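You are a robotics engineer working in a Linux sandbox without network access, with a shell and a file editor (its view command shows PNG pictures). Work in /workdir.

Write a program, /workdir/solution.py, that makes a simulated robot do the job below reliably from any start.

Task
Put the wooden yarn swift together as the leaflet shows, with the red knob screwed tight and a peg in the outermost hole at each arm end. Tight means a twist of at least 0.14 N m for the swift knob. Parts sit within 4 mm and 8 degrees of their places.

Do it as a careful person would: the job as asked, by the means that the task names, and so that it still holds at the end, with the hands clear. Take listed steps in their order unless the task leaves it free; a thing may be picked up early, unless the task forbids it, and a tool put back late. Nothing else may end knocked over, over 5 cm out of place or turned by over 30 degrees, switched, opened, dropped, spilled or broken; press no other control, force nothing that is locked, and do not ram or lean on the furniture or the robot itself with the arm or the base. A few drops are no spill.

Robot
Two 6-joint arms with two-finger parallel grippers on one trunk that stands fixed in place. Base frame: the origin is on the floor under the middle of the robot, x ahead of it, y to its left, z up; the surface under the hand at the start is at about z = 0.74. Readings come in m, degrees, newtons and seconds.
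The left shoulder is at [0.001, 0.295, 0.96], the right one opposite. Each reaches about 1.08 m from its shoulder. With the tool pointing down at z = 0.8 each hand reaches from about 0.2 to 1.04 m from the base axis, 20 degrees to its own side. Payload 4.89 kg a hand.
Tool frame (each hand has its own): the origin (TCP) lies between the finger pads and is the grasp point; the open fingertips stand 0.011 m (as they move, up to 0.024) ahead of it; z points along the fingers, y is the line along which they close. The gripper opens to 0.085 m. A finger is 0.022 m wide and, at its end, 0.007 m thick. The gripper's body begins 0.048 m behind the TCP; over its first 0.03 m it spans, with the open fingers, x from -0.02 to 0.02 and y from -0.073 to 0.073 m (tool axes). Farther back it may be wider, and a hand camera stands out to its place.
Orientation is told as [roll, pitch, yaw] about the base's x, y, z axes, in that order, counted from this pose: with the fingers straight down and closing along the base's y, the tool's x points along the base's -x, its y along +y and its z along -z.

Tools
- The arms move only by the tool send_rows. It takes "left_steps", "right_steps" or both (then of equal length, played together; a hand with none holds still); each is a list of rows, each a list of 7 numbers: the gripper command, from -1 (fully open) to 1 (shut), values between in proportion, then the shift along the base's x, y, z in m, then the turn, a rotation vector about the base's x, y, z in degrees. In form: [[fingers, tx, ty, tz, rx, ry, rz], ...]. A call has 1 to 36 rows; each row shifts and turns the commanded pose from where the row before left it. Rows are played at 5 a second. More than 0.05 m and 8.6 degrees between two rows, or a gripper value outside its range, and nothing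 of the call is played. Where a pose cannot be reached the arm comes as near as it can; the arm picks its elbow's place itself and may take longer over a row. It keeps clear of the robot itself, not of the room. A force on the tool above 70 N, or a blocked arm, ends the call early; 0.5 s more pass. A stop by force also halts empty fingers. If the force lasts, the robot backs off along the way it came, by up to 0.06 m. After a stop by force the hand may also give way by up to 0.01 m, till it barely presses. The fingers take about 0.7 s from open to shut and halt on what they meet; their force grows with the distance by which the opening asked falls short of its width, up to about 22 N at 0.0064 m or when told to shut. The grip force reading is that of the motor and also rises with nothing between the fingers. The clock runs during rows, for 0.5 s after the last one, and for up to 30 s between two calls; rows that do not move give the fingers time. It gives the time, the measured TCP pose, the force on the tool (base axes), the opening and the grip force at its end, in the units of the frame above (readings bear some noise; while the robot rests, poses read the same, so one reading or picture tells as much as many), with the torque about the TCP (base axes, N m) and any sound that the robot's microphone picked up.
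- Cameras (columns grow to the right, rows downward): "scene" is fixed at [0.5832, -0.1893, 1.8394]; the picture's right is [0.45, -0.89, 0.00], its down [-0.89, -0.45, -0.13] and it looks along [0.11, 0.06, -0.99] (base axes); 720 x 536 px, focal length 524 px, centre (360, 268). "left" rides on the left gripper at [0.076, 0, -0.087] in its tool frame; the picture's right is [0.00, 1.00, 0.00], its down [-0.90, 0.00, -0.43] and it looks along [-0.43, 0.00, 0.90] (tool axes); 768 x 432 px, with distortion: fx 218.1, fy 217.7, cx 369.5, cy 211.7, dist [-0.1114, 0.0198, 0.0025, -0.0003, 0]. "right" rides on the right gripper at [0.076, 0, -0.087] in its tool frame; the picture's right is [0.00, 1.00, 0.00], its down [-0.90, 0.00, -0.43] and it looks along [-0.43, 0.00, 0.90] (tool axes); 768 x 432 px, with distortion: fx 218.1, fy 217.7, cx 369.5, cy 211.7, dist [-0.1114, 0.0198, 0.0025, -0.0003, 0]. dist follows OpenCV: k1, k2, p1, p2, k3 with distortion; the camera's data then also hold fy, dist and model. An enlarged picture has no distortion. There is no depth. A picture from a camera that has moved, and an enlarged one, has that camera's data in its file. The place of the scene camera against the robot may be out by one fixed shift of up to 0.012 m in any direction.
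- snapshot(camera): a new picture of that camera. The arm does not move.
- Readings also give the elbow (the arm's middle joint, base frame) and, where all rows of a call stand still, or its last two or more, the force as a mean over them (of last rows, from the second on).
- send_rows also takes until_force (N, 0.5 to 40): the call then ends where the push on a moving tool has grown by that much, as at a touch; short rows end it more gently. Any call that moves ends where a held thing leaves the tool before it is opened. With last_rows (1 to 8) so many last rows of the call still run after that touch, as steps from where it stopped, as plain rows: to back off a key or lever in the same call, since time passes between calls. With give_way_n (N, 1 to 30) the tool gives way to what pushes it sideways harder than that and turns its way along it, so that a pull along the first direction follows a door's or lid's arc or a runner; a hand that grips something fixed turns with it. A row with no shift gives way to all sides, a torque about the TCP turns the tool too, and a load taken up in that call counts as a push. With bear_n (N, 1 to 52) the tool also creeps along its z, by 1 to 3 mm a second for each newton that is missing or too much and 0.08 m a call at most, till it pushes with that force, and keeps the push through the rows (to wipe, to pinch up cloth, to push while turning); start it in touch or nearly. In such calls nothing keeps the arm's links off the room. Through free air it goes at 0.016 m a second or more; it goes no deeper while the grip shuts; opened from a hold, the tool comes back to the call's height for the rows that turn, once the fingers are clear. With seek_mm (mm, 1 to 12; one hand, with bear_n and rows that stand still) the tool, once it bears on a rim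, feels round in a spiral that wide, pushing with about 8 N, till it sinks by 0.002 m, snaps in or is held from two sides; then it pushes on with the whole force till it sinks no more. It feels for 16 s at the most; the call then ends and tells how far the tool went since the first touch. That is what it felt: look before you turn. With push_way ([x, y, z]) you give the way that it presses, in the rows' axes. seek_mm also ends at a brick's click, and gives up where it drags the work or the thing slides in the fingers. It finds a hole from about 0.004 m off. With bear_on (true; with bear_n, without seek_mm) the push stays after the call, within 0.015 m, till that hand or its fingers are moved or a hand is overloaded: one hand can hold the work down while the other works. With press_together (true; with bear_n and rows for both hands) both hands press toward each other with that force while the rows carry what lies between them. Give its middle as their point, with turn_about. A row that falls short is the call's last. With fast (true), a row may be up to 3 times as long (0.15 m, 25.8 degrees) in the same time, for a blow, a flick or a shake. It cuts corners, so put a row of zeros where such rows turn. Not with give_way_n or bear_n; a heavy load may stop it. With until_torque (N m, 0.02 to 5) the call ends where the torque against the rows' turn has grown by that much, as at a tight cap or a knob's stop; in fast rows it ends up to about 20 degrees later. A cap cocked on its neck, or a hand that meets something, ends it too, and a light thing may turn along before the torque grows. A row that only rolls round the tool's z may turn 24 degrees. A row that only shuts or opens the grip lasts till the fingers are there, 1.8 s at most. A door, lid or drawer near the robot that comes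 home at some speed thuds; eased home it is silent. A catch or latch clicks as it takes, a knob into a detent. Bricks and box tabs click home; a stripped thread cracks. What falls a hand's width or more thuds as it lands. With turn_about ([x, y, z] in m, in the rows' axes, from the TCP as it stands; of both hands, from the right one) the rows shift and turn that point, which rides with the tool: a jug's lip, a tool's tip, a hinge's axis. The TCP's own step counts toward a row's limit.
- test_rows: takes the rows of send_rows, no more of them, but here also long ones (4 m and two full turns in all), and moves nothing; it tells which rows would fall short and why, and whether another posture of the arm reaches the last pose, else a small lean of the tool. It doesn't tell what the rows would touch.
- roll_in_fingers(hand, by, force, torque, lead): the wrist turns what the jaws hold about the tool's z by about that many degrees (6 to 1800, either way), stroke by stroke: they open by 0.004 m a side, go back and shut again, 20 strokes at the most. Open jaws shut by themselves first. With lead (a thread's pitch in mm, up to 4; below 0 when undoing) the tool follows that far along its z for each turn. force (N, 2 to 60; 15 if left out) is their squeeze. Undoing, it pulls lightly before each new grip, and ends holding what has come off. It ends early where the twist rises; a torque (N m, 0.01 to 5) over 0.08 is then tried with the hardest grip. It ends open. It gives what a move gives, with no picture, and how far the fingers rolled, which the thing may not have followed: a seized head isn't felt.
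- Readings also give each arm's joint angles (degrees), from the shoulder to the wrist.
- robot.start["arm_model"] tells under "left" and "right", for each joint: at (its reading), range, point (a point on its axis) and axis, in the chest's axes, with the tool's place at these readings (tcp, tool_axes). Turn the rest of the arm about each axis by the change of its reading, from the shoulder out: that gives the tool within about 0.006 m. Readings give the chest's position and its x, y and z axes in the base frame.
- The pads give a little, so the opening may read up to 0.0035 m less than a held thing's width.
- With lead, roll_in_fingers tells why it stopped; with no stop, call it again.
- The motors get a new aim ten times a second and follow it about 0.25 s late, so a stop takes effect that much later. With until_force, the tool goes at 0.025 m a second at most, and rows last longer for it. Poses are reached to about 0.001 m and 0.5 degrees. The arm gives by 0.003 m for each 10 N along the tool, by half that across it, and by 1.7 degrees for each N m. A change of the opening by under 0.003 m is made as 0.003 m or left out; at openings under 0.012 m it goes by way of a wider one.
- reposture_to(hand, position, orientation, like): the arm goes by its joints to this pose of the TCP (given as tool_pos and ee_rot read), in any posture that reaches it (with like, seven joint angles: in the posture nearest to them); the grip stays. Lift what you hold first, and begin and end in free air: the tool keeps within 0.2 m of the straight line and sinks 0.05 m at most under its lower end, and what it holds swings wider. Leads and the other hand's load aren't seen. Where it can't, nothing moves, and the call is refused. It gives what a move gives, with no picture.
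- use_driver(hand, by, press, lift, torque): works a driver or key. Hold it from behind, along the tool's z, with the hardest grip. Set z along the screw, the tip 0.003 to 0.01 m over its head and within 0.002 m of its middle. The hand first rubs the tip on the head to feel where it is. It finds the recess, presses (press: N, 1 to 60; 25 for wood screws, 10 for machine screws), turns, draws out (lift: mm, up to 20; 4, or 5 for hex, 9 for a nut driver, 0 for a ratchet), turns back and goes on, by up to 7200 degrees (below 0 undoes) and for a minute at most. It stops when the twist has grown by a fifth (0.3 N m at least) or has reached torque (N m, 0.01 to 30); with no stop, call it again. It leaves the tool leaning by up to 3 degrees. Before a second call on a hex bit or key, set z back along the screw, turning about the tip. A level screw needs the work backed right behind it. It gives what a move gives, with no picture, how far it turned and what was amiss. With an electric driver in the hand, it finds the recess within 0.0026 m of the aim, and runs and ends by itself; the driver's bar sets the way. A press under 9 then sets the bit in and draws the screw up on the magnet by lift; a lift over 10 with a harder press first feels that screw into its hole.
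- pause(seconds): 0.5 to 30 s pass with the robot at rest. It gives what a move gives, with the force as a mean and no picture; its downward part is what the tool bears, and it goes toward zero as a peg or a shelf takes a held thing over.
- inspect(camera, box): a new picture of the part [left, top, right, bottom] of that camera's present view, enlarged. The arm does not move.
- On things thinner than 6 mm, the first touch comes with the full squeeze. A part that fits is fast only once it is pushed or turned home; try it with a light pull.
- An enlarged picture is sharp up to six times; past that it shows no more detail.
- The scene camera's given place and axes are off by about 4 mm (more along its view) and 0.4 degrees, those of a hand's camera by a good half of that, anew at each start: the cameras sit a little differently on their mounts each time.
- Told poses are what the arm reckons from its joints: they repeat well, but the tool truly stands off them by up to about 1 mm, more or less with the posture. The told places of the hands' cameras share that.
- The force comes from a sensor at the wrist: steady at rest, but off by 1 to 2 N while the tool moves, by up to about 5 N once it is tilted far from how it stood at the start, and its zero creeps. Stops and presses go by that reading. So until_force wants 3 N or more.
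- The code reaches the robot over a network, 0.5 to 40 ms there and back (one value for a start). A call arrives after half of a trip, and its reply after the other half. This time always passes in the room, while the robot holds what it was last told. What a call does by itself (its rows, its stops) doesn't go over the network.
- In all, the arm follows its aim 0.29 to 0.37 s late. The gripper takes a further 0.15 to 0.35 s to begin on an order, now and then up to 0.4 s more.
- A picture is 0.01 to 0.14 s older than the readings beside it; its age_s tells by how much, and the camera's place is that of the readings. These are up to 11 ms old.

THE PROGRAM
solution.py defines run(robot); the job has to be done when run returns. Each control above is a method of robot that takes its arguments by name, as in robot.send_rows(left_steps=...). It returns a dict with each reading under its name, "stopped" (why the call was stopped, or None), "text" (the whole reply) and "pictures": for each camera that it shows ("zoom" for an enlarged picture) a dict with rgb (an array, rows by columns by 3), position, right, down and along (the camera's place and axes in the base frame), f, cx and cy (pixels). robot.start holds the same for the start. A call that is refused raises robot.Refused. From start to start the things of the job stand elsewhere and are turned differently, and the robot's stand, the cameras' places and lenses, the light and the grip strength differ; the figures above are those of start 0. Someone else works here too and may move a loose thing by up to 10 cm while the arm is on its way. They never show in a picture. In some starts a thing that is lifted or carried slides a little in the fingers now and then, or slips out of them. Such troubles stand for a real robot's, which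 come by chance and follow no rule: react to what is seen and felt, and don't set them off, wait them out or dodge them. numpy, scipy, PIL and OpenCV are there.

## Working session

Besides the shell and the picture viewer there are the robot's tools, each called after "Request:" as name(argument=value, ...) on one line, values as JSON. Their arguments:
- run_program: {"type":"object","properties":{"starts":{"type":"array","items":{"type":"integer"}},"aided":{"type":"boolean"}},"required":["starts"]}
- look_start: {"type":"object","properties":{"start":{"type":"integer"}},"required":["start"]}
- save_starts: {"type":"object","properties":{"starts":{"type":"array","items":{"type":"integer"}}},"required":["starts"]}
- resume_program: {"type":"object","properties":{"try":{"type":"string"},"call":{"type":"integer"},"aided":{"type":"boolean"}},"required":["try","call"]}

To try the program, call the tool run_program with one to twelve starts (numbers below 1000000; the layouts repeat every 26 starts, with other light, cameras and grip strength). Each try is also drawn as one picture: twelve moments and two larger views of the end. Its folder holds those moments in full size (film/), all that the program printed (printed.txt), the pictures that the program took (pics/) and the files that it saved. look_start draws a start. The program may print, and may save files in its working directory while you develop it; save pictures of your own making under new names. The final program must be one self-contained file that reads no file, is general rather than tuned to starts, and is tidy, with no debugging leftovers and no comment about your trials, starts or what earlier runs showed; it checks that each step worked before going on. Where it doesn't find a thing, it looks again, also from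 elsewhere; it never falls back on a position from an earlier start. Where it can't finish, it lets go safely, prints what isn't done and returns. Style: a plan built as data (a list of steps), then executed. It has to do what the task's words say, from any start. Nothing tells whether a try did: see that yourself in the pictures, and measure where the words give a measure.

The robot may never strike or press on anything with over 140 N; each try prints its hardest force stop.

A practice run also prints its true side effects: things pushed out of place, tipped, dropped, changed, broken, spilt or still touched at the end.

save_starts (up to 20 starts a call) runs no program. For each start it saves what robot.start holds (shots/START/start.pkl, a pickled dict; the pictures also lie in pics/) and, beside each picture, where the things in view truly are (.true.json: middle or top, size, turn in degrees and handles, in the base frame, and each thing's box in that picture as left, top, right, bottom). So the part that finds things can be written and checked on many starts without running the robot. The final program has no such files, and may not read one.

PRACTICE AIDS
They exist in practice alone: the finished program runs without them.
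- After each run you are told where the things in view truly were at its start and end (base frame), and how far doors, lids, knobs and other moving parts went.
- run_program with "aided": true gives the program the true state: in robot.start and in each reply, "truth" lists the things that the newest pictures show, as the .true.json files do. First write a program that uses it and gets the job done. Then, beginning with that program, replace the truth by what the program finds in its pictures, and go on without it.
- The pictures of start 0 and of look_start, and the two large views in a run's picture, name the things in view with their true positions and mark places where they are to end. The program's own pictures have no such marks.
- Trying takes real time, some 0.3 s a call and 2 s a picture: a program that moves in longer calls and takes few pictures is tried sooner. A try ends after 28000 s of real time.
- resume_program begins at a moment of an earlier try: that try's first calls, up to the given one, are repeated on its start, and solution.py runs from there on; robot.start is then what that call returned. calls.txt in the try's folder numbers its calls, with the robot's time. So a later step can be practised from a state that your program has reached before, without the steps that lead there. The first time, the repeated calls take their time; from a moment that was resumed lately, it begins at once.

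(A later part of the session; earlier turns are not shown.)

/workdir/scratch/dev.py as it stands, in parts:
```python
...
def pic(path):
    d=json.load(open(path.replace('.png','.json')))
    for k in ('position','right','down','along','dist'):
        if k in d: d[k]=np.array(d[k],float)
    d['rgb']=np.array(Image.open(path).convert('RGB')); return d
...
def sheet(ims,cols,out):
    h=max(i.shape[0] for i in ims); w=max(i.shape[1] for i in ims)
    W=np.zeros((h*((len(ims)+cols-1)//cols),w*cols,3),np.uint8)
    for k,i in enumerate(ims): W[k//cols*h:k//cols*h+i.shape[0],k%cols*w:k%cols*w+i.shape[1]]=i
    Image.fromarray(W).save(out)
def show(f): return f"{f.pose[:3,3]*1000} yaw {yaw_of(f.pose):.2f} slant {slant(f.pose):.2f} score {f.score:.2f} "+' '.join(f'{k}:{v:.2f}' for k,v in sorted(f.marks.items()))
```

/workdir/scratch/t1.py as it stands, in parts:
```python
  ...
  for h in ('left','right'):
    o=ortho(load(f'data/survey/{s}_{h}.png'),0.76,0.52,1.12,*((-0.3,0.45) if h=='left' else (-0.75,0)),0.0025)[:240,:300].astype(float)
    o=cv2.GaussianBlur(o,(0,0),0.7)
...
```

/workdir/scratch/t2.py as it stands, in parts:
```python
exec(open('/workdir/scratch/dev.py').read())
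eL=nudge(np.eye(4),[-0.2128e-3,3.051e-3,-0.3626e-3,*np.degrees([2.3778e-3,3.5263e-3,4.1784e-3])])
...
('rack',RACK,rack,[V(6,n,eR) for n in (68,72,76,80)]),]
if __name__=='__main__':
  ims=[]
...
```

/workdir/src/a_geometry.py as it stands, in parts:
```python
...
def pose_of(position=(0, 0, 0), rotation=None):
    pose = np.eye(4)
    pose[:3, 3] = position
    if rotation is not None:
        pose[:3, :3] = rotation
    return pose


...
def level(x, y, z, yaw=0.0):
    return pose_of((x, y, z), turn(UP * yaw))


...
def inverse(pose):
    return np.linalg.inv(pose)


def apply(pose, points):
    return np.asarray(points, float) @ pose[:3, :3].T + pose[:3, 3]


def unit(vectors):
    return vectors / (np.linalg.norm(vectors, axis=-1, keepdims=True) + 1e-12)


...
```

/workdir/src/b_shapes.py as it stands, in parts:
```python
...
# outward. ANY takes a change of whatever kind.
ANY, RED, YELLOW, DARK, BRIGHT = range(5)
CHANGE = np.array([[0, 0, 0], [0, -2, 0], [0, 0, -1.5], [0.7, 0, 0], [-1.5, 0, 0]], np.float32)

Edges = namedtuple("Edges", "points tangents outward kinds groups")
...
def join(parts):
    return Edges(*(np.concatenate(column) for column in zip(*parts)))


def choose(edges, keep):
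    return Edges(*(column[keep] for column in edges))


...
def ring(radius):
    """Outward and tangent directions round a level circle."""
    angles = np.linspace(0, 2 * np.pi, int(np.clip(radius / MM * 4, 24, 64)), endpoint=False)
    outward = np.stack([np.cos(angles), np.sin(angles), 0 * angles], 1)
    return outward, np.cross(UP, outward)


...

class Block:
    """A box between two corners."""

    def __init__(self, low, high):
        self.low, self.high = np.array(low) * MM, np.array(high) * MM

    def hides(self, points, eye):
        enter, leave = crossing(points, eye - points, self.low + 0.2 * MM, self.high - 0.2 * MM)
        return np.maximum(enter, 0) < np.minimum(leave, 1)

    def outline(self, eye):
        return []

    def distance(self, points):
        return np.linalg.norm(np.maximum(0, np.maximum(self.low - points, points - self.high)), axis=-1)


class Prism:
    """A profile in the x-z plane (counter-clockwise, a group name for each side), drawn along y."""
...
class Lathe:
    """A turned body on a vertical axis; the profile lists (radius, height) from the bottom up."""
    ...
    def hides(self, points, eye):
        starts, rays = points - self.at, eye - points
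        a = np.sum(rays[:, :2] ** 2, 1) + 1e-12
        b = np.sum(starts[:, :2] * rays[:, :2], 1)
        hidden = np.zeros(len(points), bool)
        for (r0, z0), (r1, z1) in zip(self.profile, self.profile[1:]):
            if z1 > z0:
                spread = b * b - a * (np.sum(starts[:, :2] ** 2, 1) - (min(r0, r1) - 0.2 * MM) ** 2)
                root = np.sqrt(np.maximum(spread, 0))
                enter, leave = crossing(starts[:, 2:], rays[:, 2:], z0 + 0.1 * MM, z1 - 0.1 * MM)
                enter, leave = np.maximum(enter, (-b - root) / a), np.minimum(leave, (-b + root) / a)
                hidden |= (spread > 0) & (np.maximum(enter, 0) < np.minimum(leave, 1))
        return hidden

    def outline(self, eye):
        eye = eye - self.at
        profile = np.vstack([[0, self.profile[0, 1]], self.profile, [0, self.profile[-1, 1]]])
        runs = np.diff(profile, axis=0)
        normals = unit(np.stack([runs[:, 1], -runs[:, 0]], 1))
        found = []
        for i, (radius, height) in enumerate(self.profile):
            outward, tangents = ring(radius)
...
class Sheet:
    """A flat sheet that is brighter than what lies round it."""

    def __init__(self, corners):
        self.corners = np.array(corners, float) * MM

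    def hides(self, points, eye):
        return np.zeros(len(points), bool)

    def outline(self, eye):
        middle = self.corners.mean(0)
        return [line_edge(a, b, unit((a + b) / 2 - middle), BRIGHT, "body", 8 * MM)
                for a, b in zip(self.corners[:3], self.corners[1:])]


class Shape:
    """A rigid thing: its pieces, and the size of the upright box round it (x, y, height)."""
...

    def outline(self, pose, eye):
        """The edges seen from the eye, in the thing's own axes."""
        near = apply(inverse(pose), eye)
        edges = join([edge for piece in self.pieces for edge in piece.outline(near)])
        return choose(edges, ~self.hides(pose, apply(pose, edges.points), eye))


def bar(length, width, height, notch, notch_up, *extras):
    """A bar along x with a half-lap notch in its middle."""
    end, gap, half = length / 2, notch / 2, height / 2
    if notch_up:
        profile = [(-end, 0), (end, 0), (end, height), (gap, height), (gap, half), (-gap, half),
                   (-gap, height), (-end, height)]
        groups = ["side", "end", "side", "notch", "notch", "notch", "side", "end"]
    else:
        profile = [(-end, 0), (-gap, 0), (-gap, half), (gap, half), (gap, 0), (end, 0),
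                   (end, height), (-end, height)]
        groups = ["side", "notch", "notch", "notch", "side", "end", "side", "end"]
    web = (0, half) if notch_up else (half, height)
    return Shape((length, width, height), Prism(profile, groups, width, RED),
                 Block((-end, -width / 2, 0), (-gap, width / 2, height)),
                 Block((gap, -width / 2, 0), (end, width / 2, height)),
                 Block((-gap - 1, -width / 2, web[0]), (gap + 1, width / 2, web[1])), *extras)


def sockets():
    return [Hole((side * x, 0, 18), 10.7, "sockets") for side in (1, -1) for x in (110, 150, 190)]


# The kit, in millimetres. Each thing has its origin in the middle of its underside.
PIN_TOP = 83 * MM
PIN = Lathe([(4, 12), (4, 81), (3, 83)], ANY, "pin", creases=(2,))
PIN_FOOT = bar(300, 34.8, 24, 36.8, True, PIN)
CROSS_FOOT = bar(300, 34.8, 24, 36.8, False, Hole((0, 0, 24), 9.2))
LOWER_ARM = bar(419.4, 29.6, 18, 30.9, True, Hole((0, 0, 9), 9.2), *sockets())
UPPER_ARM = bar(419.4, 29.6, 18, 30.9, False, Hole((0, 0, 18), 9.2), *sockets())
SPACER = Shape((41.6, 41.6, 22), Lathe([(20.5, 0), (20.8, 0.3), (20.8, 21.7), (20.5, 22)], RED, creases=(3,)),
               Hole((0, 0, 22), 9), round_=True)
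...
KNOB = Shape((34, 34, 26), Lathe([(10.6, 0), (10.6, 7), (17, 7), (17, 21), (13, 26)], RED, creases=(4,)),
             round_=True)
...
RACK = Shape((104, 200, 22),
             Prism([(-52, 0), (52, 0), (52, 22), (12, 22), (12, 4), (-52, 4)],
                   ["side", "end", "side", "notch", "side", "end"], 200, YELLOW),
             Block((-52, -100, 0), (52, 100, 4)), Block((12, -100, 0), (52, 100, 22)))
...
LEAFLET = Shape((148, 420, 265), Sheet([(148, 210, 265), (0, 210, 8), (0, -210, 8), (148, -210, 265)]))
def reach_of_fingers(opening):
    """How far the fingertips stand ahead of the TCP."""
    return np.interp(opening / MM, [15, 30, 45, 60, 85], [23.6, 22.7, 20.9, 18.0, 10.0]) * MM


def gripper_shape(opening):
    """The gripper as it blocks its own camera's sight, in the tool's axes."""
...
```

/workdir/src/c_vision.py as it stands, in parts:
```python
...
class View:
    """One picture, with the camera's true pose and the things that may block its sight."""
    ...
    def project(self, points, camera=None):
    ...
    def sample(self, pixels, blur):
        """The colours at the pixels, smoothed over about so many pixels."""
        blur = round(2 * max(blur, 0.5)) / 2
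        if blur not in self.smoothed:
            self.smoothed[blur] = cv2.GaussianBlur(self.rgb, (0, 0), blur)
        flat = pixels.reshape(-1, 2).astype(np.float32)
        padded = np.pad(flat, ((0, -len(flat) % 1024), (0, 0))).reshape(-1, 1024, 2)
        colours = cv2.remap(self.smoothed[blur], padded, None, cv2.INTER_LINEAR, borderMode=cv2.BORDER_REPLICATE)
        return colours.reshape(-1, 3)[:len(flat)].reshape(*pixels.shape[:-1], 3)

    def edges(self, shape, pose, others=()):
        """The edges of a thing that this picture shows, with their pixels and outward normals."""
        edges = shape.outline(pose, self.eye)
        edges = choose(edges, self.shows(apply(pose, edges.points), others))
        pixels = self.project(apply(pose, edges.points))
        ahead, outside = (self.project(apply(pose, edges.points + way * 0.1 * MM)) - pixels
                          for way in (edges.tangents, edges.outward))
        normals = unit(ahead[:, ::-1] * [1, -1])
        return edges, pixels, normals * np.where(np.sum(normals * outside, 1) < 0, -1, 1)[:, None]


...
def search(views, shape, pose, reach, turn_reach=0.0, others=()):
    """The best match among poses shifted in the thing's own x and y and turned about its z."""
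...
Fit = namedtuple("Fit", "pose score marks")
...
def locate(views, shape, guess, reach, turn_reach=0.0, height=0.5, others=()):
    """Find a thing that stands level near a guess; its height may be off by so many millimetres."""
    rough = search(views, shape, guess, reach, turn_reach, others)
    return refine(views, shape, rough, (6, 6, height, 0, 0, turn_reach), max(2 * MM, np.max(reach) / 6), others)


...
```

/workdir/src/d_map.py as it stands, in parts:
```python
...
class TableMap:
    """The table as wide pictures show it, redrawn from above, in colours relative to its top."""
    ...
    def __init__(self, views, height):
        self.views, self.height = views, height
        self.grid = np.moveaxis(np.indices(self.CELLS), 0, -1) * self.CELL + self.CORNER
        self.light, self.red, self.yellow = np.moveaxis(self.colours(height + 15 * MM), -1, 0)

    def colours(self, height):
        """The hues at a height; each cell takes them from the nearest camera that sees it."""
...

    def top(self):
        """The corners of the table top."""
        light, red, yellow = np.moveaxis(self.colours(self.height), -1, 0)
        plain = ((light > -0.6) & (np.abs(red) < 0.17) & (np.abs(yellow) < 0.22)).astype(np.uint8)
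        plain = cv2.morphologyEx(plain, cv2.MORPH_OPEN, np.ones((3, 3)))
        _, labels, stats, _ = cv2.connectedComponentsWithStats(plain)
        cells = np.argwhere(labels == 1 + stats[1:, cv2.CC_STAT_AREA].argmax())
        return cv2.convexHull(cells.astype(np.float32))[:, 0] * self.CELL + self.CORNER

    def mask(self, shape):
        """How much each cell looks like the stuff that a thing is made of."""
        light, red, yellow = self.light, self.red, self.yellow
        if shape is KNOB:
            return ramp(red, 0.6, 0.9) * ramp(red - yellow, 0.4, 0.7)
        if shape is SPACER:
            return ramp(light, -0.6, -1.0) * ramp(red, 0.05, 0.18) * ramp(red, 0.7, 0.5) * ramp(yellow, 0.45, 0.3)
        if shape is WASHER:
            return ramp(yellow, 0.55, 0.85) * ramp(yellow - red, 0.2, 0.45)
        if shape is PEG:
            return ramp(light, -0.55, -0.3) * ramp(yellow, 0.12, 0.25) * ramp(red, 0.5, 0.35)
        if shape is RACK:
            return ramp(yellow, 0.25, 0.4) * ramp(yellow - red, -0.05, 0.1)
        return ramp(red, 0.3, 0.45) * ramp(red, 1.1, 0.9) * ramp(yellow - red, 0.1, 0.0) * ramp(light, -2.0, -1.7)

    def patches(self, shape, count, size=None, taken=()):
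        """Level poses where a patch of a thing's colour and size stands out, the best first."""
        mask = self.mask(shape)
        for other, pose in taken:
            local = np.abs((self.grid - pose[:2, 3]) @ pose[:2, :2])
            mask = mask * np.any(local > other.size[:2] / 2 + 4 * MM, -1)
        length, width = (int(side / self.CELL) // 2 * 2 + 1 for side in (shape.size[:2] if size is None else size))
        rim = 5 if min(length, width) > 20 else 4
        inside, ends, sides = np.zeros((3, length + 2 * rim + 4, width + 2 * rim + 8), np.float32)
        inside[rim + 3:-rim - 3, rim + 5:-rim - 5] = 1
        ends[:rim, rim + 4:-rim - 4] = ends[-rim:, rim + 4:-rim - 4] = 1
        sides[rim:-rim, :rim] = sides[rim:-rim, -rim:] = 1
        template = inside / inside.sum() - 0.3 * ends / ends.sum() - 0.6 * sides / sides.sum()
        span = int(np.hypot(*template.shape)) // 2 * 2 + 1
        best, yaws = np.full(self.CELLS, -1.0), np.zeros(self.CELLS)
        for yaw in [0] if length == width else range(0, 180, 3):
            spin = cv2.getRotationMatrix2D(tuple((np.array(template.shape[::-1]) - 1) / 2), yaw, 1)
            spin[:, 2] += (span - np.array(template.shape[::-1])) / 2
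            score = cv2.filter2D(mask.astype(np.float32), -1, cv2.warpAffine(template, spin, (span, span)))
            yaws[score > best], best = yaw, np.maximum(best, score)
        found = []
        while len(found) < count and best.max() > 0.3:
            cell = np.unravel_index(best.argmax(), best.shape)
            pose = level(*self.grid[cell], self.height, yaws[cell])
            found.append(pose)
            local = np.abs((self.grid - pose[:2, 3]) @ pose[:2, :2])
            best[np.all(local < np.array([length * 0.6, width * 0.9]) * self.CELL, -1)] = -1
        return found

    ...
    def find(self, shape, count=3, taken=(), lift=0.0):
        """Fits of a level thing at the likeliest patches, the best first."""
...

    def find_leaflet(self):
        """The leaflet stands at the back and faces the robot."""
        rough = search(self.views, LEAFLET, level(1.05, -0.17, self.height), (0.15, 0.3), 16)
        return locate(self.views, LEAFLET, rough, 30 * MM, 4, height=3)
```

View /workdir/scratch/a.png

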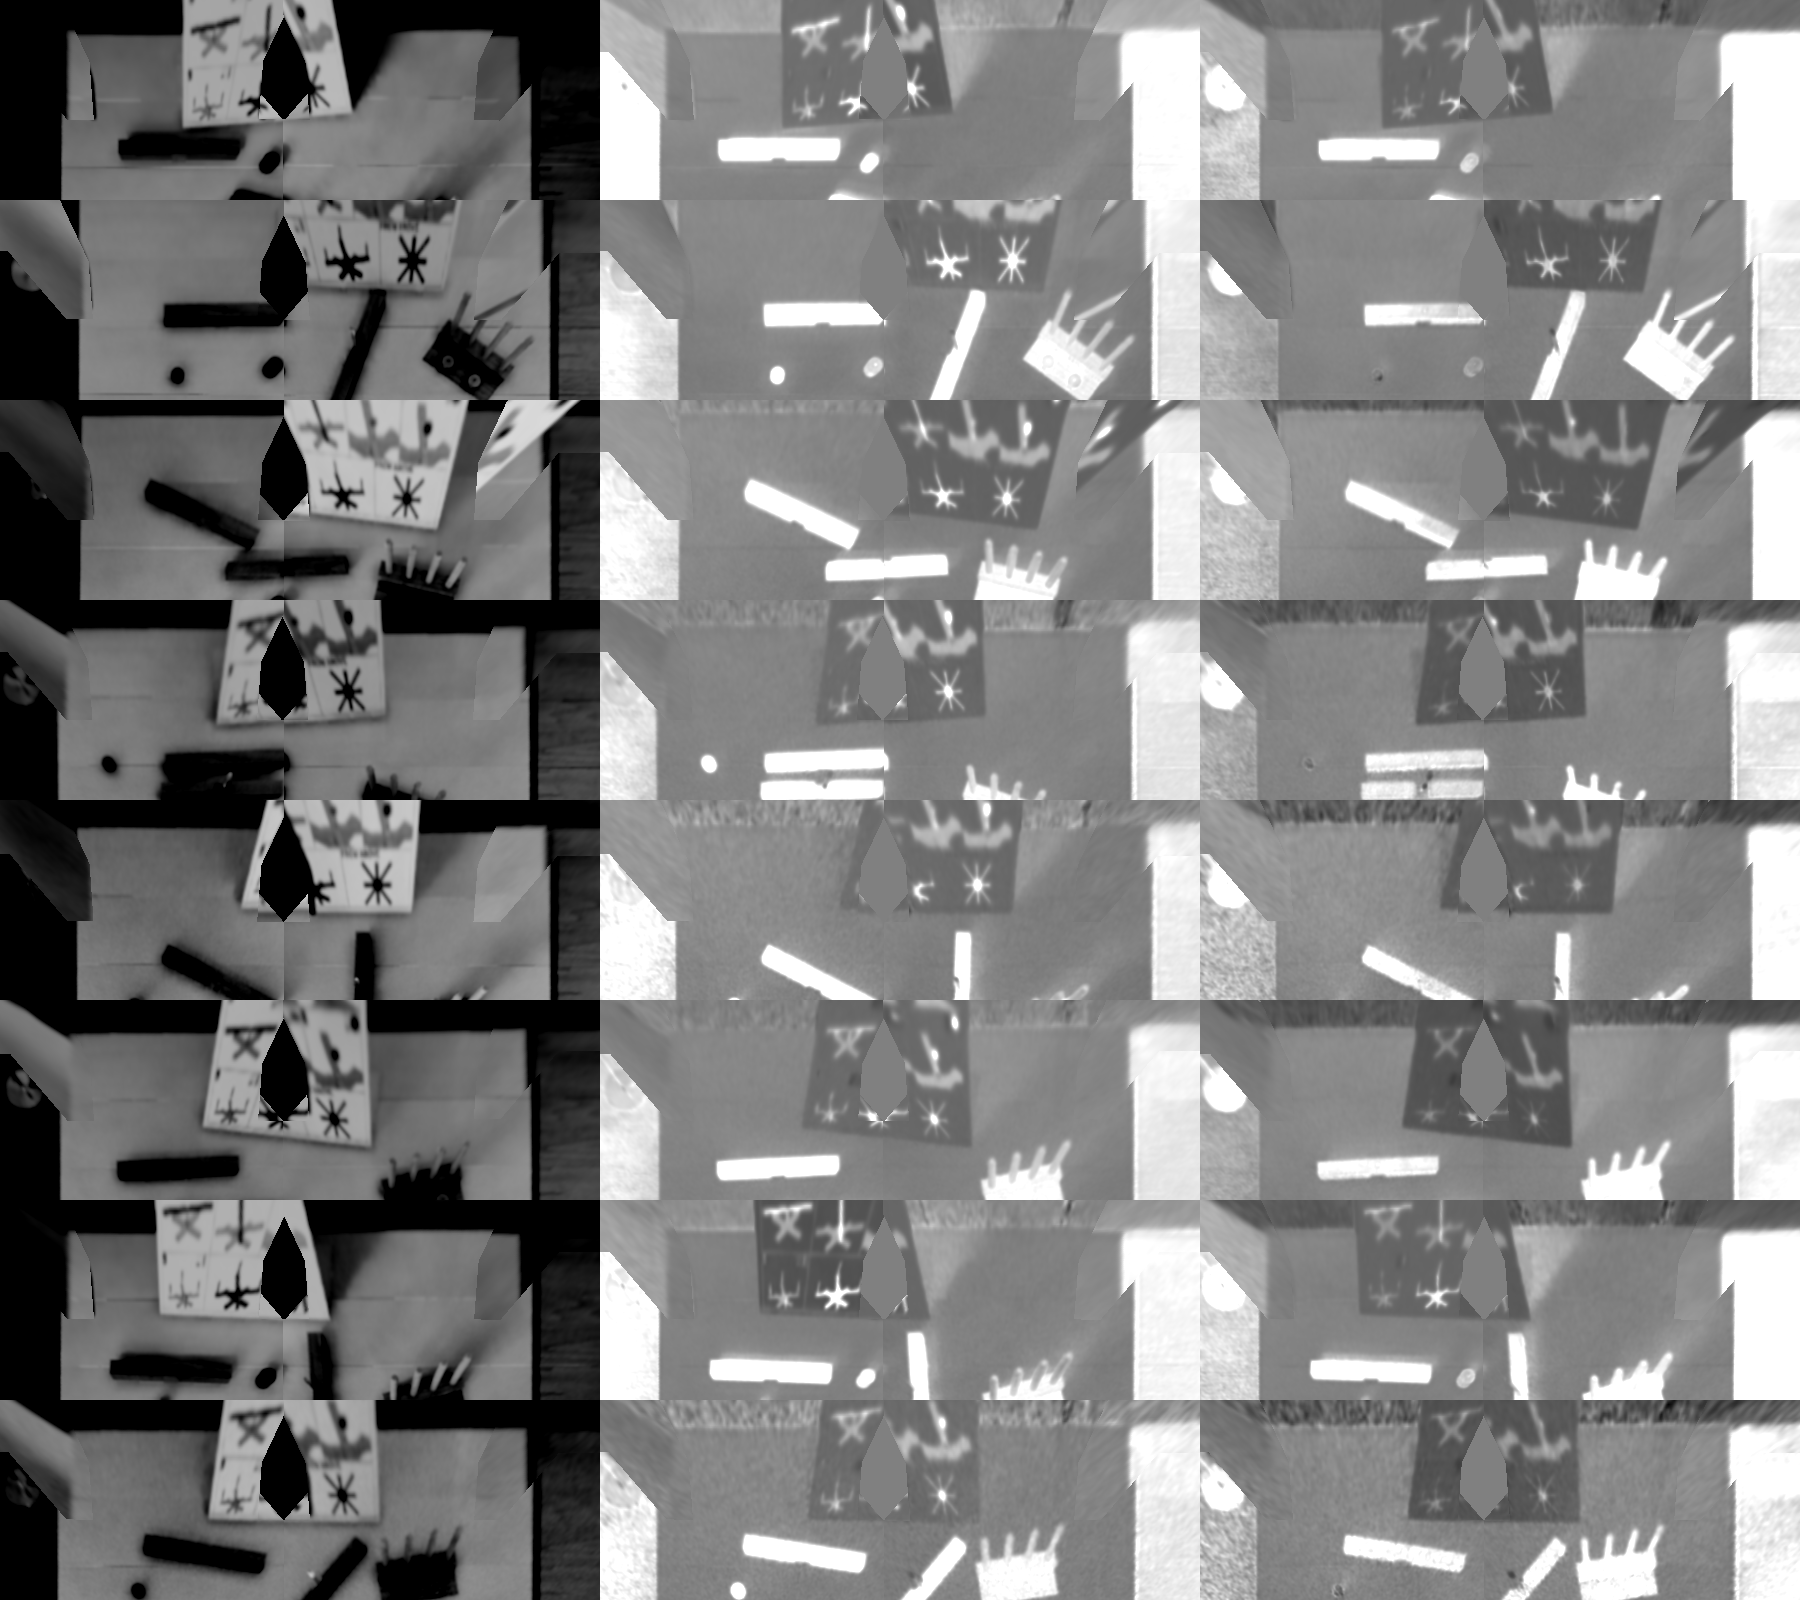

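```bash
cd /workdir; python - <<'EOF'
import re
p='src/b_shapes.py'; s=open(p).read()
s=s.replace('''ANY, RED, YELLOW, DARK, BRIGHT = range(5)
CHANGE = np.array([[0, 0, 0], [0, -2, 0], [0, 0, -1.5], [0.7, 0, 0], [-1.5, 0, 0]], np.float32)''',
'''ANY, RED, YELLOW, DARK, PAPER = range(5)
CHANGE = np.array([[0, 0, 0], [0, -2, 0], [0, 0, -1.5], [0.7, 0, 0], [-0.8, 1.5, 2]], np.float32)''')
s=s.replace('''class Block:
    """A box between two corners."""
''','''class Piece:
    """Part of a shape. It may show edges, block the sight and take up room."""

    def outline(self, eye):
        return []

    def hides(self, points, eye):
        return np.zeros(len(points), bool)

    def distance(self, points):
        return np.full(points.shape[:-1], np.inf)


class Block(Piece):
    """A box between two corners."""
''')
s=s.replace('''    def outline(self, eye):
        return []

    def distance(self, points):
        return np.linalg.norm(np.maximum(0, np.maximum(self.low - points, points - self.high)), axis=-1)
''','''    def distance(self, points):
        return np.linalg.norm(np.maximum(0, np.maximum(self.low - points, points - self.high)), axis=-1)
''')
for c in ('Prism','Lathe','Hole','Sheet'): s=s.replace(f'class {c}:',f'class {c}(Piece):')
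a,b=s.split('class Prism(Piece):')
b=b.replace('''    def hides(self, points, eye):
        return np.zeros(len(points), bool)

''','')
s=a+'class Prism(Piece):'+b
s=s.replace('''        return hidden

''','''        return hidden

    def distance(self, points):
        local, (radii, heights) = points - self.at, self.profile.T
        beside = np.linalg.norm(local[..., :2], axis=-1) - radii.max()
        beyond = np.maximum(heights[0] - local[..., 2], local[..., 2] - heights[-1])
        return np.hypot(np.maximum(beside, 0), np.maximum(beyond, 0))

''')
s=s.replace('''    """A flat sheet that is brighter than what lies round it."""''','''    """A sheet of paper that leans back on a stand."""''')
s=s.replace('''BRIGHT, "body", 8 * MM)
                for a, b in zip(self.corners[:3], self.corners[1:])]
''','''PAPER, "body", 8 * MM)
                for a, b in zip(self.corners[:3], self.corners[1:])]

    def distance(self, points):
        top, bottom = self.corners[:2]
        front = unit(np.cross(bottom - top, [0, 1, 0])) * -1
        gaps = [(points - bottom) @ front, -points[..., 0], np.abs(points[..., 1]) - top[1], points[..., 2] - top[2]]
        return np.maximum(np.max(gaps, 0), 0)
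''')
s=s.replace('''    def outline(self, pose, eye):
        """The edges seen from the eye, in the thing's own axes."""
        near = apply(inverse(pose), eye)
        edges = join([edge for piece in self.pieces for edge in piece.outline(near)])
        return choose(edges, ~self.hides(pose, apply(pose, edges.points), eye))
''','''    def outline(self, pose, eye):
        """The edges seen from the eye, in the thing's own axes."""
        near = apply(inverse(pose), eye)
        edges = join([edge for piece in self.pieces for edge in piece.outline(near)])
        return choose(edges, ~self.hides(pose, apply(pose, edges.points), eye))

    def distance(self, pose, points):
        points = apply(inverse(pose), points)
        return np.min([piece.distance(points) for piece in self.pieces], 0)

    def hull(self):
        """Points along the edges of the box round the thing, or round its rims."""
        if self.round:
            rim = ring(self.size[0] / 2)[0][::4] * self.size[0] / 2
        else:
            xs, half = np.linspace(-0.5, 0.5, int(self.size[0] / 0.01)) * self.size[0], self.size[1] / 2
            rim = np.array([(x, y, 0) for x in xs for y in (-half, half)])
        return np.vstack([rim + UP * z for z in np.linspace(0, self.height, 2 + int(self.height / 0.025))])


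class Member(Piece):
    """A whole shape as a piece of a bigger one."""

    def __init__(self, shape, pose):
        self.shape, self.pose = shape, pose

    def outline(self, eye):
        edges, rotation = self.shape.outline(self.pose, eye), self.pose[:3, :3]
        return [Edges(apply(self.pose, edges.points), edges.tangents @ rotation.T, edges.outward @ rotation.T,
                      np.where(edges.kinds == DARK, DARK, ANY), edges.groups)]

    def hides(self, points, eye):
        return self.shape.hides(self.pose, points, eye)
''')
s=s.replace('''PIN = Lathe([(4, 12), (4, 81), (3, 83)], ANY, "pin", creases=(2,))
PIN_FOOT = bar(300, 34.8, 24, 36.8, True, PIN)''','''PIN = Shape((8, 8, 83), Lathe([(4, 12), (4, 81), (3, 83)], ANY, "pin", creases=(2,)), round_=True)
PIN_FOOT = bar(300, 34.8, 24, 36.8, True, *PIN.pieces)''')
s=s.replace('PIN_TOP = 83 * MM\n','')
s+='''

def gripper_hull(opening):
    """Balls (x, y, z and radius in the tool's axes) that cover fingers, body, camera and wrist."""
    inner, tip = opening / MM / 2, reach_of_fingers(opening) / MM
    balls = [(x, side * (inner + share * thick), tip - back, 0)
             for back, half, thick in ((0, 11, 7), (10, 11, 8), (22, 11, 10), (34, 13, 14), (46, 19, 25), (58, 19, 35))
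             for x in np.linspace(-half, half, 5) for share in (0, 0.5, 1) for side in (1, -1)]
    balls += [(x, y, z, 8) for x in (-12, 0, 12) for y in np.linspace(-65, 65, 11) for z in (-56, -70)]
    balls += [(0, 0, -115, 45), (0, 0, -150, 45), (0, 0, -190, 48), (0, 0, -242, 65), (80, 0, -98, 33)]
    return np.array(balls) * MM
'''
open(p,'w').write(s)

p='src/c_vision.py'; s=open(p).read()
s=s.replace('''        padded = np.pad(flat, ((0, -len(flat) % 1024), (0, 0)))''','''        padded = np.pad(flat, ((0, 1024 - len(flat) % 1024), (0, 0)))''')
s=s.replace('''        pixels = self.project(apply(pose, edges.points))
        ahead, outside''','''        behind = apply(pose, edges.points + edges.outward * MM)
        behind += unit(behind - self.eye) * 0.25
        for other, place in others:
            backed = other.hides(place, behind, self.eye) & (edges.kinds != DARK)
            edges = edges._replace(kinds=np.where(backed, ANY, edges.kinds))
        pixels = self.project(apply(pose, edges.points))
        ahead, outside''')
open(p,'w').write(s)

p='src/d_map.py'; s=open(p).read()
s=s.replace('''        self.light, self.red, self.yellow = np.moveaxis(self.colours(height + 15 * MM), -1, 0)
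''','''        self.light, self.red, self.yellow = np.moveaxis(self.colours(height + 15 * MM), -1, 0)
        self.top = self.find_top()
''')
s=s[:s.index('    def top(self):')]+'''    def find_top(self):
        """The table's front, right and left edge, as the x of the first and the y of the others."""
        light, red, yellow = np.moveaxis(self.colours(self.height), -1, 0)
        plain = (light > -0.6) & (np.abs(red) < 0.17) & (np.abs(yellow) < 0.22)
        front = np.argmax(plain.mean(1) > 0.5 * plain.mean(1).max())
        across = np.flatnonzero(plain[front:front + 100].mean(0) > 0.5)
        return self.grid[front, 0, 0], self.grid[0, across[0], 1], self.grid[0, across[-1], 1]

    def inside(self, points):
        """How far points lie inside the table's edges."""
        front, right, left = self.top
        return np.min([points[..., 0] - front, points[..., 1] - right, left - points[..., 1]], 0)

'''+s[s.index('    def mask(self, shape):'):]
s=s.replace('''        mask = self.mask(shape)
        for other, pose in taken:
            local = np.abs((self.grid - pose[:2, 3]) @ pose[:2, :2])
            mask = mask * np.any(local > other.size[:2] / 2 + 4 * MM, -1)
''','''        mask, cells = self.mask(shape), np.dstack([self.grid, np.full(self.CELLS, self.height + 10 * MM)])
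        mask = mask * (self.inside(self.grid) > -5 * MM)
        for other, pose in taken:
            mask = mask * (other.distance(pose, cells) > 4 * MM)
''')
s=s[:s.index('    def find_leaflet(self):')]+'''    def find_leaflet(self):
        """The leaflet is the big bluish patch at the back; it faces the robot."""
        paper = (self.red + self.yellow < -0.1) & (self.light > -0.35) & (self.inside(self.grid) > 0.1)
        paper = cv2.morphologyEx(paper.astype(np.uint8), cv2.MORPH_OPEN, np.ones((5, 5)))
        cells = self.grid[paper > 0]
        if len(cells) < 500:
            return Fit(None, 0.0, {})
        front = np.percentile(cells[:, 0], 2)
        middle = np.mean(np.percentile(cells[cells[:, 0] < front + 0.1, 1], [2, 98]))
        rough = search(self.views, LEAFLET, level(front + 0.01, middle, self.height), (0.06, 0.12), 15)
        return locate(self.views, LEAFLET, rough, 15 * MM, 3, height=3)
'''
open(p,'w').write(s)
EOF
cat > scratch/t4.py <<'EOF'
exec(open('/workdir/scratch/dev.py').read())
CAM=pose_of((0.076,0,-0.087),np.array([[0,1,0],[-0.902,0,-0.431],[-0.431,0,0.902]]).T)
def sview(s,h):
    v=View(pic(f'data/survey/{s}_{h}.png')); v.blockers=[(gripper_shape(0.085),v.told@inverse(CAM))]; return v
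if __name__=='__main__':
  ims=[]; out={}
  for s in range(int(sys.argv[1]),int(sys.argv[2])):
    t=time.time(); vs=[sview(s,h) for h in ('left','right')]
    M=TableMap(vs,0.7405); items=[]
    lf=M.find_leaflet(); items.append((LEAFLET,lf.pose)); line=f'{s} top {np.array(M.top)} leaf {lf.score:.2f}'
    res={'top':M.top,'leaflet':lf.pose}
    for name,sh in dict(rack=RACK,upper=UPPER_ARM,lower=LOWER_ARM,cross=CROSS_FOOT,pin=PIN_FOOT,knob=KNOB,spacer=SPACER).items():
        fs=M.find(sh,3 if sh is not RACK else 1,taken=items)
        if name=='upper': fs.sort(key=lambda f:f.pose[1,3]) 
        line+=f' | {name} '+' '.join(f'{f.score:.2f}' for f in fs)
        if fs: items.append((sh,fs[0].pose)); res[name]=fs[0].pose
    print(line,f'{time.time()-t:.1f}s',flush=True); out[s]=res
    pickle.dump(res,open(f'data/survey/{s}.pkl','wb'))
    o=np.clip(np.exp(np.dstack([M.light+(2*M.red+M.yellow)/3,M.light+(M.yellow-M.red)/3,M.light-(M.red+2*M.yellow)/3]))*160,0,255).astype(np.uint8).copy()
    c=lambda P:((np.array(P)[...,:2]-M.CORNER)/M.CELL)[...,::-1].round().astype(np.int32)
    f,r,l=M.top; cv2.polylines(o,[c([(1.3,r),(f,r),(f,l),(1.3,l)])],False,(255,255,0))
    for (sh,p),col in zip(items,[(255,0,0),(255,255,0),(0,255,255),(0,255,0),(0,0,255),(255,0,255),(255,255,255),(255,255,255)]):
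        b=np.array([[1,1,0],[1,-1,0],[-1,-1,0],[-1,1,0]])*sh.size/2+([0.074,0,0] if sh is LEAFLET else 0)
        cv2.polylines(o,[c(apply(p,b))],True,col)
        if sh is RACK: cv2.circle(o,tuple(c(apply(p,[0.05,0,0]))),4,col)
    o=o[::-1,::-1][30:330].copy(); cv2.putText(o,str(s),(5,25),0,0.8,(0,255,255),2); ims.append(cv2.resize(o,None,fx=0.65,fy=0.65,interpolation=cv2.INTER_AREA))
  sheet(ims,5,sys.argv[3])
EOF
python scratch/t4.py 0 26 scratch/a.png > scratch/a.txt 2>&1 & python scratch/t4.py 26 36 scratch/b.png > scratch/b.txt 2>&1; wait; cat scratch/a.txt scratch/b.txt | sed 's/ | /|/g'
```

```text
0 top [ 0.56 -0.76  0.44] leaf 0.75|rack 0.73 0.44|upper 0.74 0.28 0.70|lower 0.79 0.32 0.29|cross 0.95 0.45 0.12|pin 0.56|knob 0.62|spacer 0.73 0.27 0.00 7.1s
1 top [ 0.56 -0.76  0.43] leaf 0.79|rack 0.81 0.63|upper 0.87 0.18 0.85|lower 0.87 0.17 0.16|cross 0.96 0.56 0.34|pin 0.88 0.22|knob 0.77|spacer 0.68 0.34 0.00 5.7s
2 top [ 0.57 -0.76  0.44] leaf 0.85|rack 0.72 0.62|upper 0.73 0.82 0.33|lower 0.87 0.26 0.23|cross 0.93 0.79 0.26|pin 0.76|knob 0.83|spacer 0.79 0.31 0.00 5.5s
3 top [ 0.61 -0.86  0.34] leaf 0.66|rack 0.73 0.45|upper 0.91 0.78 0.30|lower 0.87 0.26 0.26|cross 0.94 0.70|pin 0.75|knob 0.72|spacer 0.89 5.2s
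4 top [ 0.56 -0.76  0.44] leaf 1.00|rack 0.82 0.43|upper 0.62 0.37 0.65|lower 0.75 0.26 0.18|cross 0.99 0.55 0.26|pin 0.78|knob 0.78|spacer 0.93 0.38 0.26 5.2s
5 top [ 0.56 -0.76  0.44] leaf 0.99|rack 0.79 0.49|upper 0.79 0.33 0.79|lower 0.91 0.23 0.19|cross 0.96 0.57|pin 0.80|knob 0.68|spacer 0.87 0.36 0.00 4.9s
6 top [ 0.56 -0.76  0.44] leaf 0.99|rack 0.83 0.56|upper 0.84 0.24 0.83|lower 0.89 0.35 0.18|cross 0.97 0.54|pin 0.78|knob 0.70|spacer 0.70 0.46 0.00 4.7s
Traceback (most recent call last):
ValueError: not enough values to unpack (expected 2, got 0)

During handling of the above exception, another exception occurred:

Traceback (most recent call last):
  File "/workdir/scratch/t4.py", line 13, in <module>
    fs=M.find(sh,3 if sh is not RACK else 1,taken=items)
  File "/workdir/src/d_map.py", line 97, in find
    for patch in self.patches(shape, count, taken=taken):
                 ~~~~~~~~~~~~^^^^^^^^^^^^^^^^^^^^^^^^^^^
  File "/workdir/src/d_map.py", line 65, in patches
    mask = mask * (other.distance(pose, cells) > 4 * MM)
                   ~~~~~~~~~~~~~~^^^^^^^^^^^^^
  File "/workdir/src/b_shapes.py", line 208, in distance
    points = apply(inverse(pose), points)
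                   ~~~~~~~^^^^^^
  File "/workdir/src/a_geometry.py", line 62, in inverse
    return np.linalg.inv(pose)
           ~~~~~~~~~~~~~^^^^^^
numpy.linalg.LinAlgError: 0-dimensional array given. Array must be at least two-dimensional
26 top [ 0.56 -0.76  0.44] leaf 0.97|rack 0.80 0.48|upper 0.88 0.65 0.32|lower 0.79 0.31 0.27|cross 0.93 0.54|pin 0.66|knob 0.66|spacer 0.85 0.41 0.33 6.8s
Traceback (most recent call last):
ValueError: not enough values to unpack (expected 2, got 0)

During handling of the above exception, another exception occurred:

Traceback (most recent call last):
  File "/workdir/scratch/t4.py", line 13, in <module>
    fs=M.find(sh,3 if sh is not RACK else 1,taken=items)
  File "/workdir/src/d_map.py", line 97, in find
    for patch in self.patches(shape, count, taken=taken):
                 ~~~~~~~~~~~~^^^^^^^^^^^^^^^^^^^^^^^^^^^
  File "/workdir/src/d_map.py", line 65, in patches
    mask = mask * (other.distance(pose, cells) > 4 * MM)
                   ~~~~~~~~~~~~~~^^^^^^^^^^^^^
  File "/workdir/src/b_shapes.py", line 208, in distance
    points = apply(inverse(pose), points)
                   ~~~~~~~^^^^^^
  File "/workdir/src/a_geometry.py", line 62, in inverse
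    return np.linalg.inv(pose)
           ~~~~~~~~~~~~~^^^^^^
numpy.linalg.LinAlgError: 0-dimensional array given. Array must be at least two-dimensional
```

View /workdir/scratch/a.png

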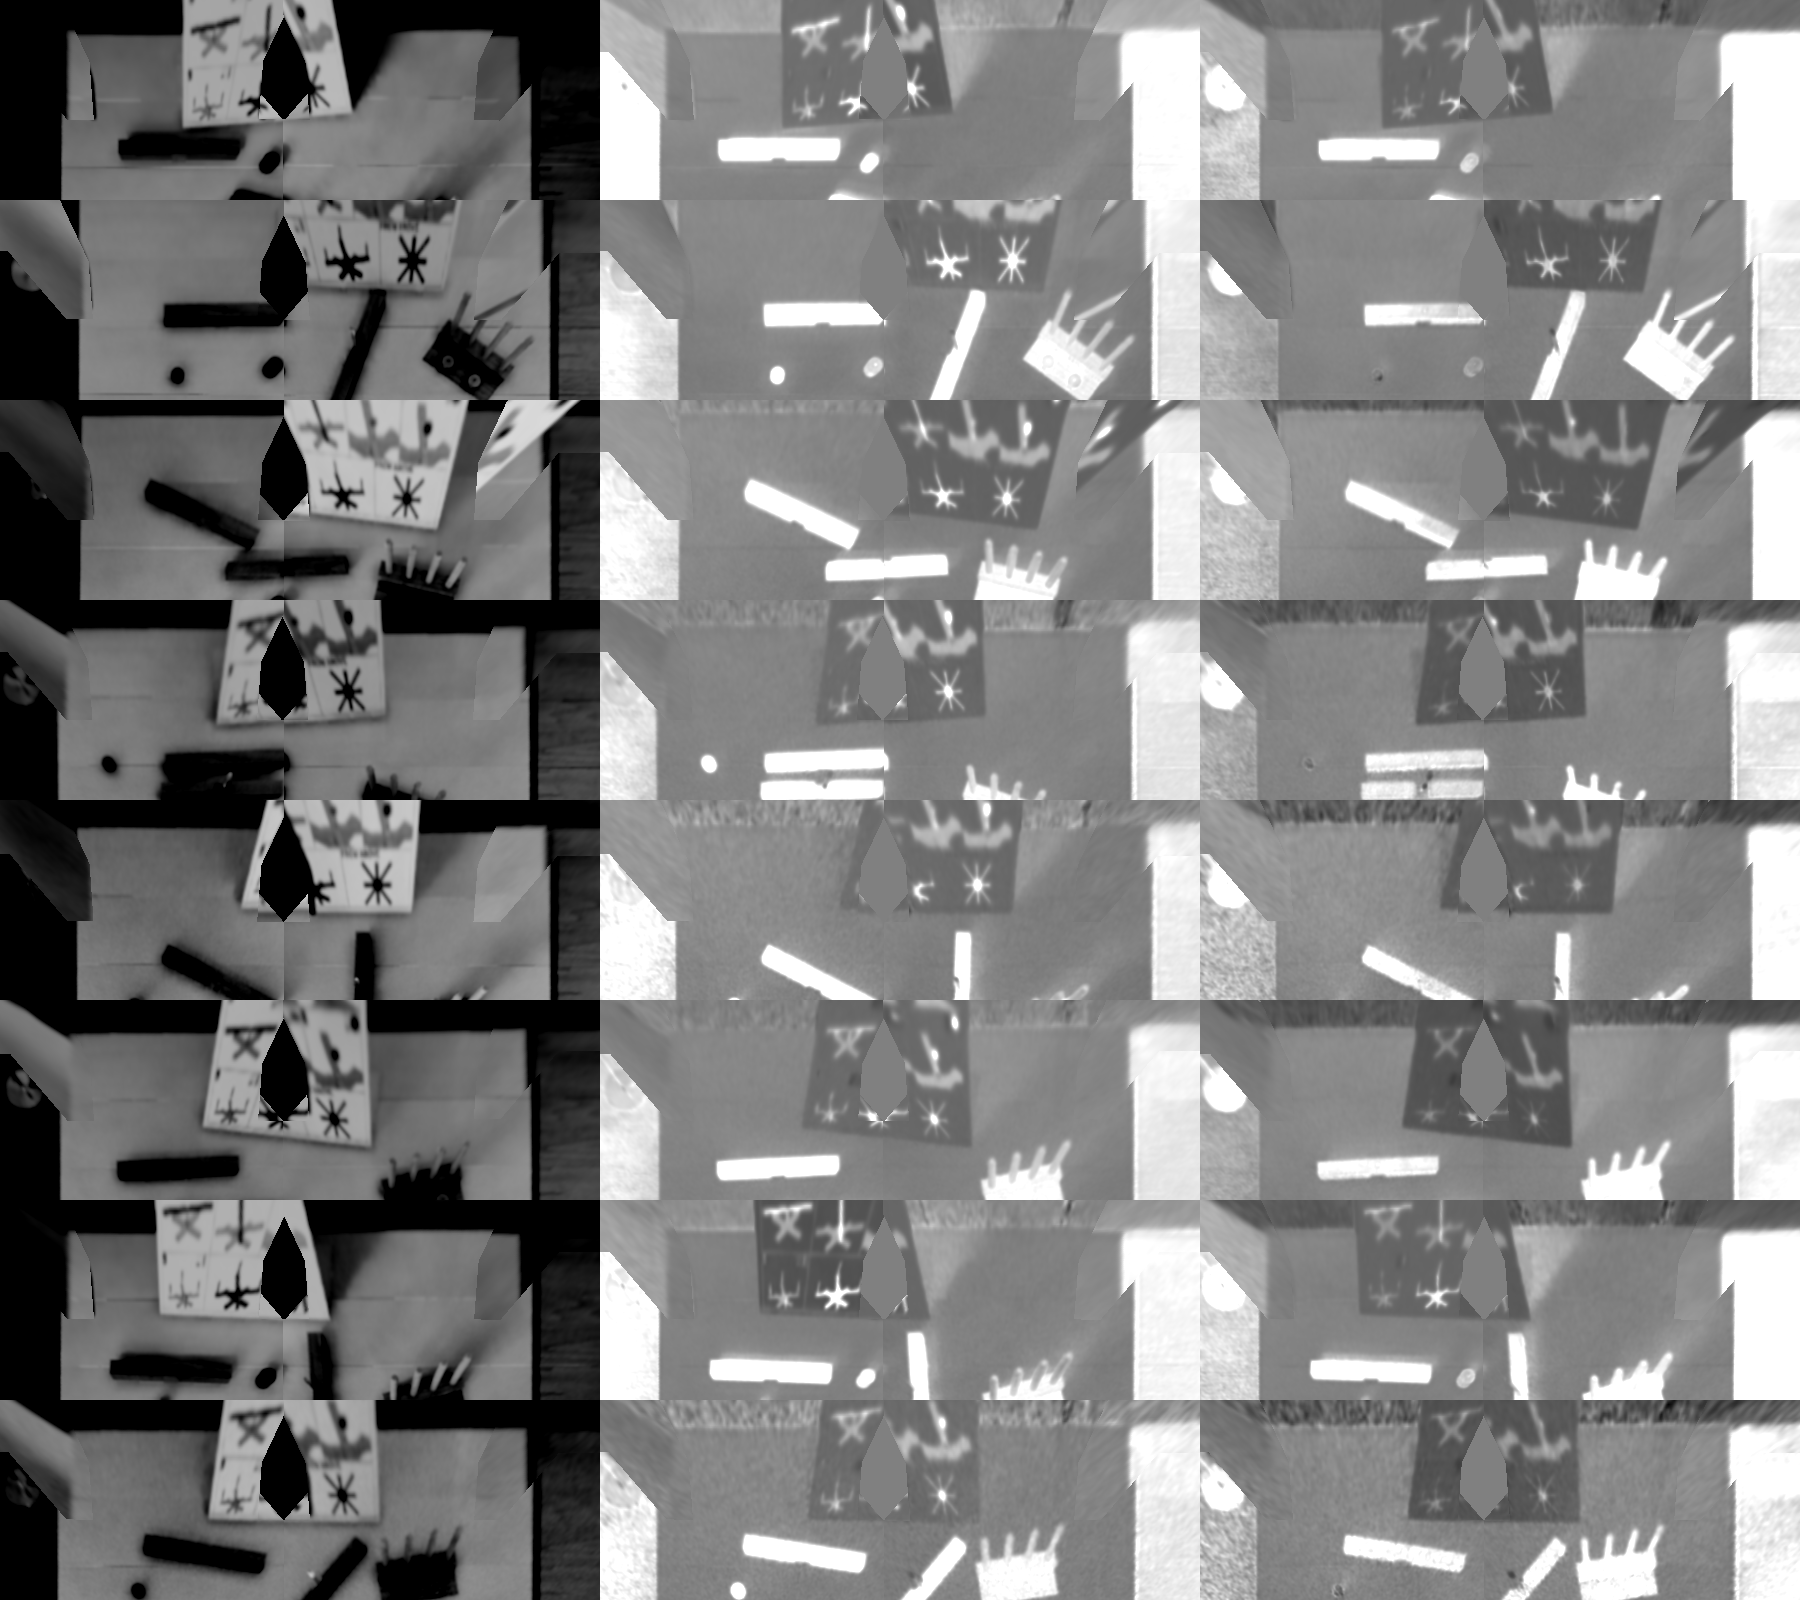

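```bash
cd /workdir; cat > scratch/t5.py <<'EOF'
exec(open('/workdir/scratch/t4.py').read().split("if __name__")[0])
for s in range(36):
    vs=[sview(s,h) for h in ('left','right')]
    M=TableMap(vs,0.7405)
    ins=(M.inside(M.grid)>0.1)&(M.light>-0.35)
    sc=M.light*0.25-M.red-M.yellow
    back=ins&(M.grid[...,0]>1.12)&(M.grid[...,0]<1.2)&(np.abs(M.grid[...,1]+0.2)<0.1)&(M.red<0.1)
    fr=ins&(M.grid[...,0]<0.9)
    print(s,'leaf',np.array([np.median(a[back]) for a in (M.light,M.red,M.yellow,sc)]),'table 99%',np.percentile(M.light[fr],99).round(2),np.percentile(sc[fr],99).round(2),end=' || ' if s%2==0 else '\n')
EOF
python scratch/t5.py
```

```text
0 leaf [ 0.36 -0.09 -0.09  0.26] table 99% 0.08 0.04 || 1 leaf [ 0.08 -0.03 -0.06  0.11] table 99% 0.31 0.16
2 leaf [ 0.27 -0.03 -0.04  0.13] table 99% 0.27 0.11 || 3 leaf [ 0.19 -0.07 -0.11  0.22] table 99% 0.21 0.1
4 leaf [ 0.14 -0.05 -0.08  0.16] table 99% 0.1 0.07 || 5 leaf [ 0.31 -0.06 -0.09  0.23] table 99% 0.08 0.04
6 leaf [ 0.13 -0.05 -0.09  0.16] table 99% 0.16 0.1 || 7 leaf [ 0.39 -0.01 -0.01  0.12] table 99% 0.12 0.03
8 leaf [ 0.37 -0.08 -0.1   0.28] table 99% 0.21 0.09 || 9 leaf [ 0.09 -0.04 -0.1   0.16] table 99% 0.09 0.06
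10 leaf [ 0.36 -0.05 -0.09  0.23] table 99% 0.23 0.11 || 11 leaf [ 0.18 -0.05 -0.11  0.2 ] table 99% 0.09 0.04
12 leaf [ 0.41 -0.07 -0.1   0.28] table 99% 0.1 0.06 || 13 leaf [ 0.28 -0.06 -0.07  0.19] table 99% 0.12 0.04
14 leaf [ 0.08 -0.01 -0.04  0.07] table 99% 0.09 0.04 || 15 leaf [ 0.06 -0.04 -0.1   0.15] table 99% 0.08 0.04
16 leaf [ 0.04 -0.06 -0.11  0.18] table 99% 0.09 0.04 || 17 leaf [ 0.37 -0.04 -0.07  0.2 ] table 99% 0.11 0.04
18 leaf [ 0.26 -0.09 -0.11  0.25] table 99% 0.09 0.05 || 19 leaf [ 0.43 -0.04 -0.05  0.19] table 99% 0.27 0.09
20 leaf [ 0.26 -0.07 -0.13  0.26] table 99% 0.18 0.08 || 21 leaf [ 0.41 -0.07 -0.12  0.28] table 99% 0.17 0.07
22 leaf [ 0.17  0.01 -0.02  0.06] table 99% 0.1 0.04 || 23 leaf [ 0.17 -0.02 -0.06  0.12] table 99% 0.31 0.14
24 leaf [ 0.29 -0.03 -0.05  0.14] table 99% 0.11 0.05 || 25 leaf [ 0.07  0.02 -0.01  0.02] table 99% 0.1 0.06
26 leaf [ 0.3  -0.05 -0.08  0.2 ] table 99% 0.19 0.11 || 27 leaf [ 0.06 -0.03 -0.06  0.09] table 99% 0.06 0.03
28 leaf [ 0.23 -0.04 -0.1   0.19] table 99% 0.18 0.09 || 29 leaf [ 0.2  -0.04 -0.05  0.13] table 99% 0.17 0.09
30 leaf [ 0.24 -0.05 -0.08  0.18] table 99% 0.09 0.05 || 31 leaf [-0.24  0.01 -0.01 -0.07] table 99% 0.07 0.05
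32 leaf [ 0.13 -0.01 -0.02  0.06] table 99% 0.13 0.04 || 33 leaf [ 0.33 -0.02 -0.03  0.13] table 99% 0.1 0.03
34 leaf [ 0.41 -0.08 -0.1   0.28] table 99% 0.2 0.11 || 35 leaf [ 0.32 -0.07 -0.09  0.24] table 99% 0.11 0.08
```

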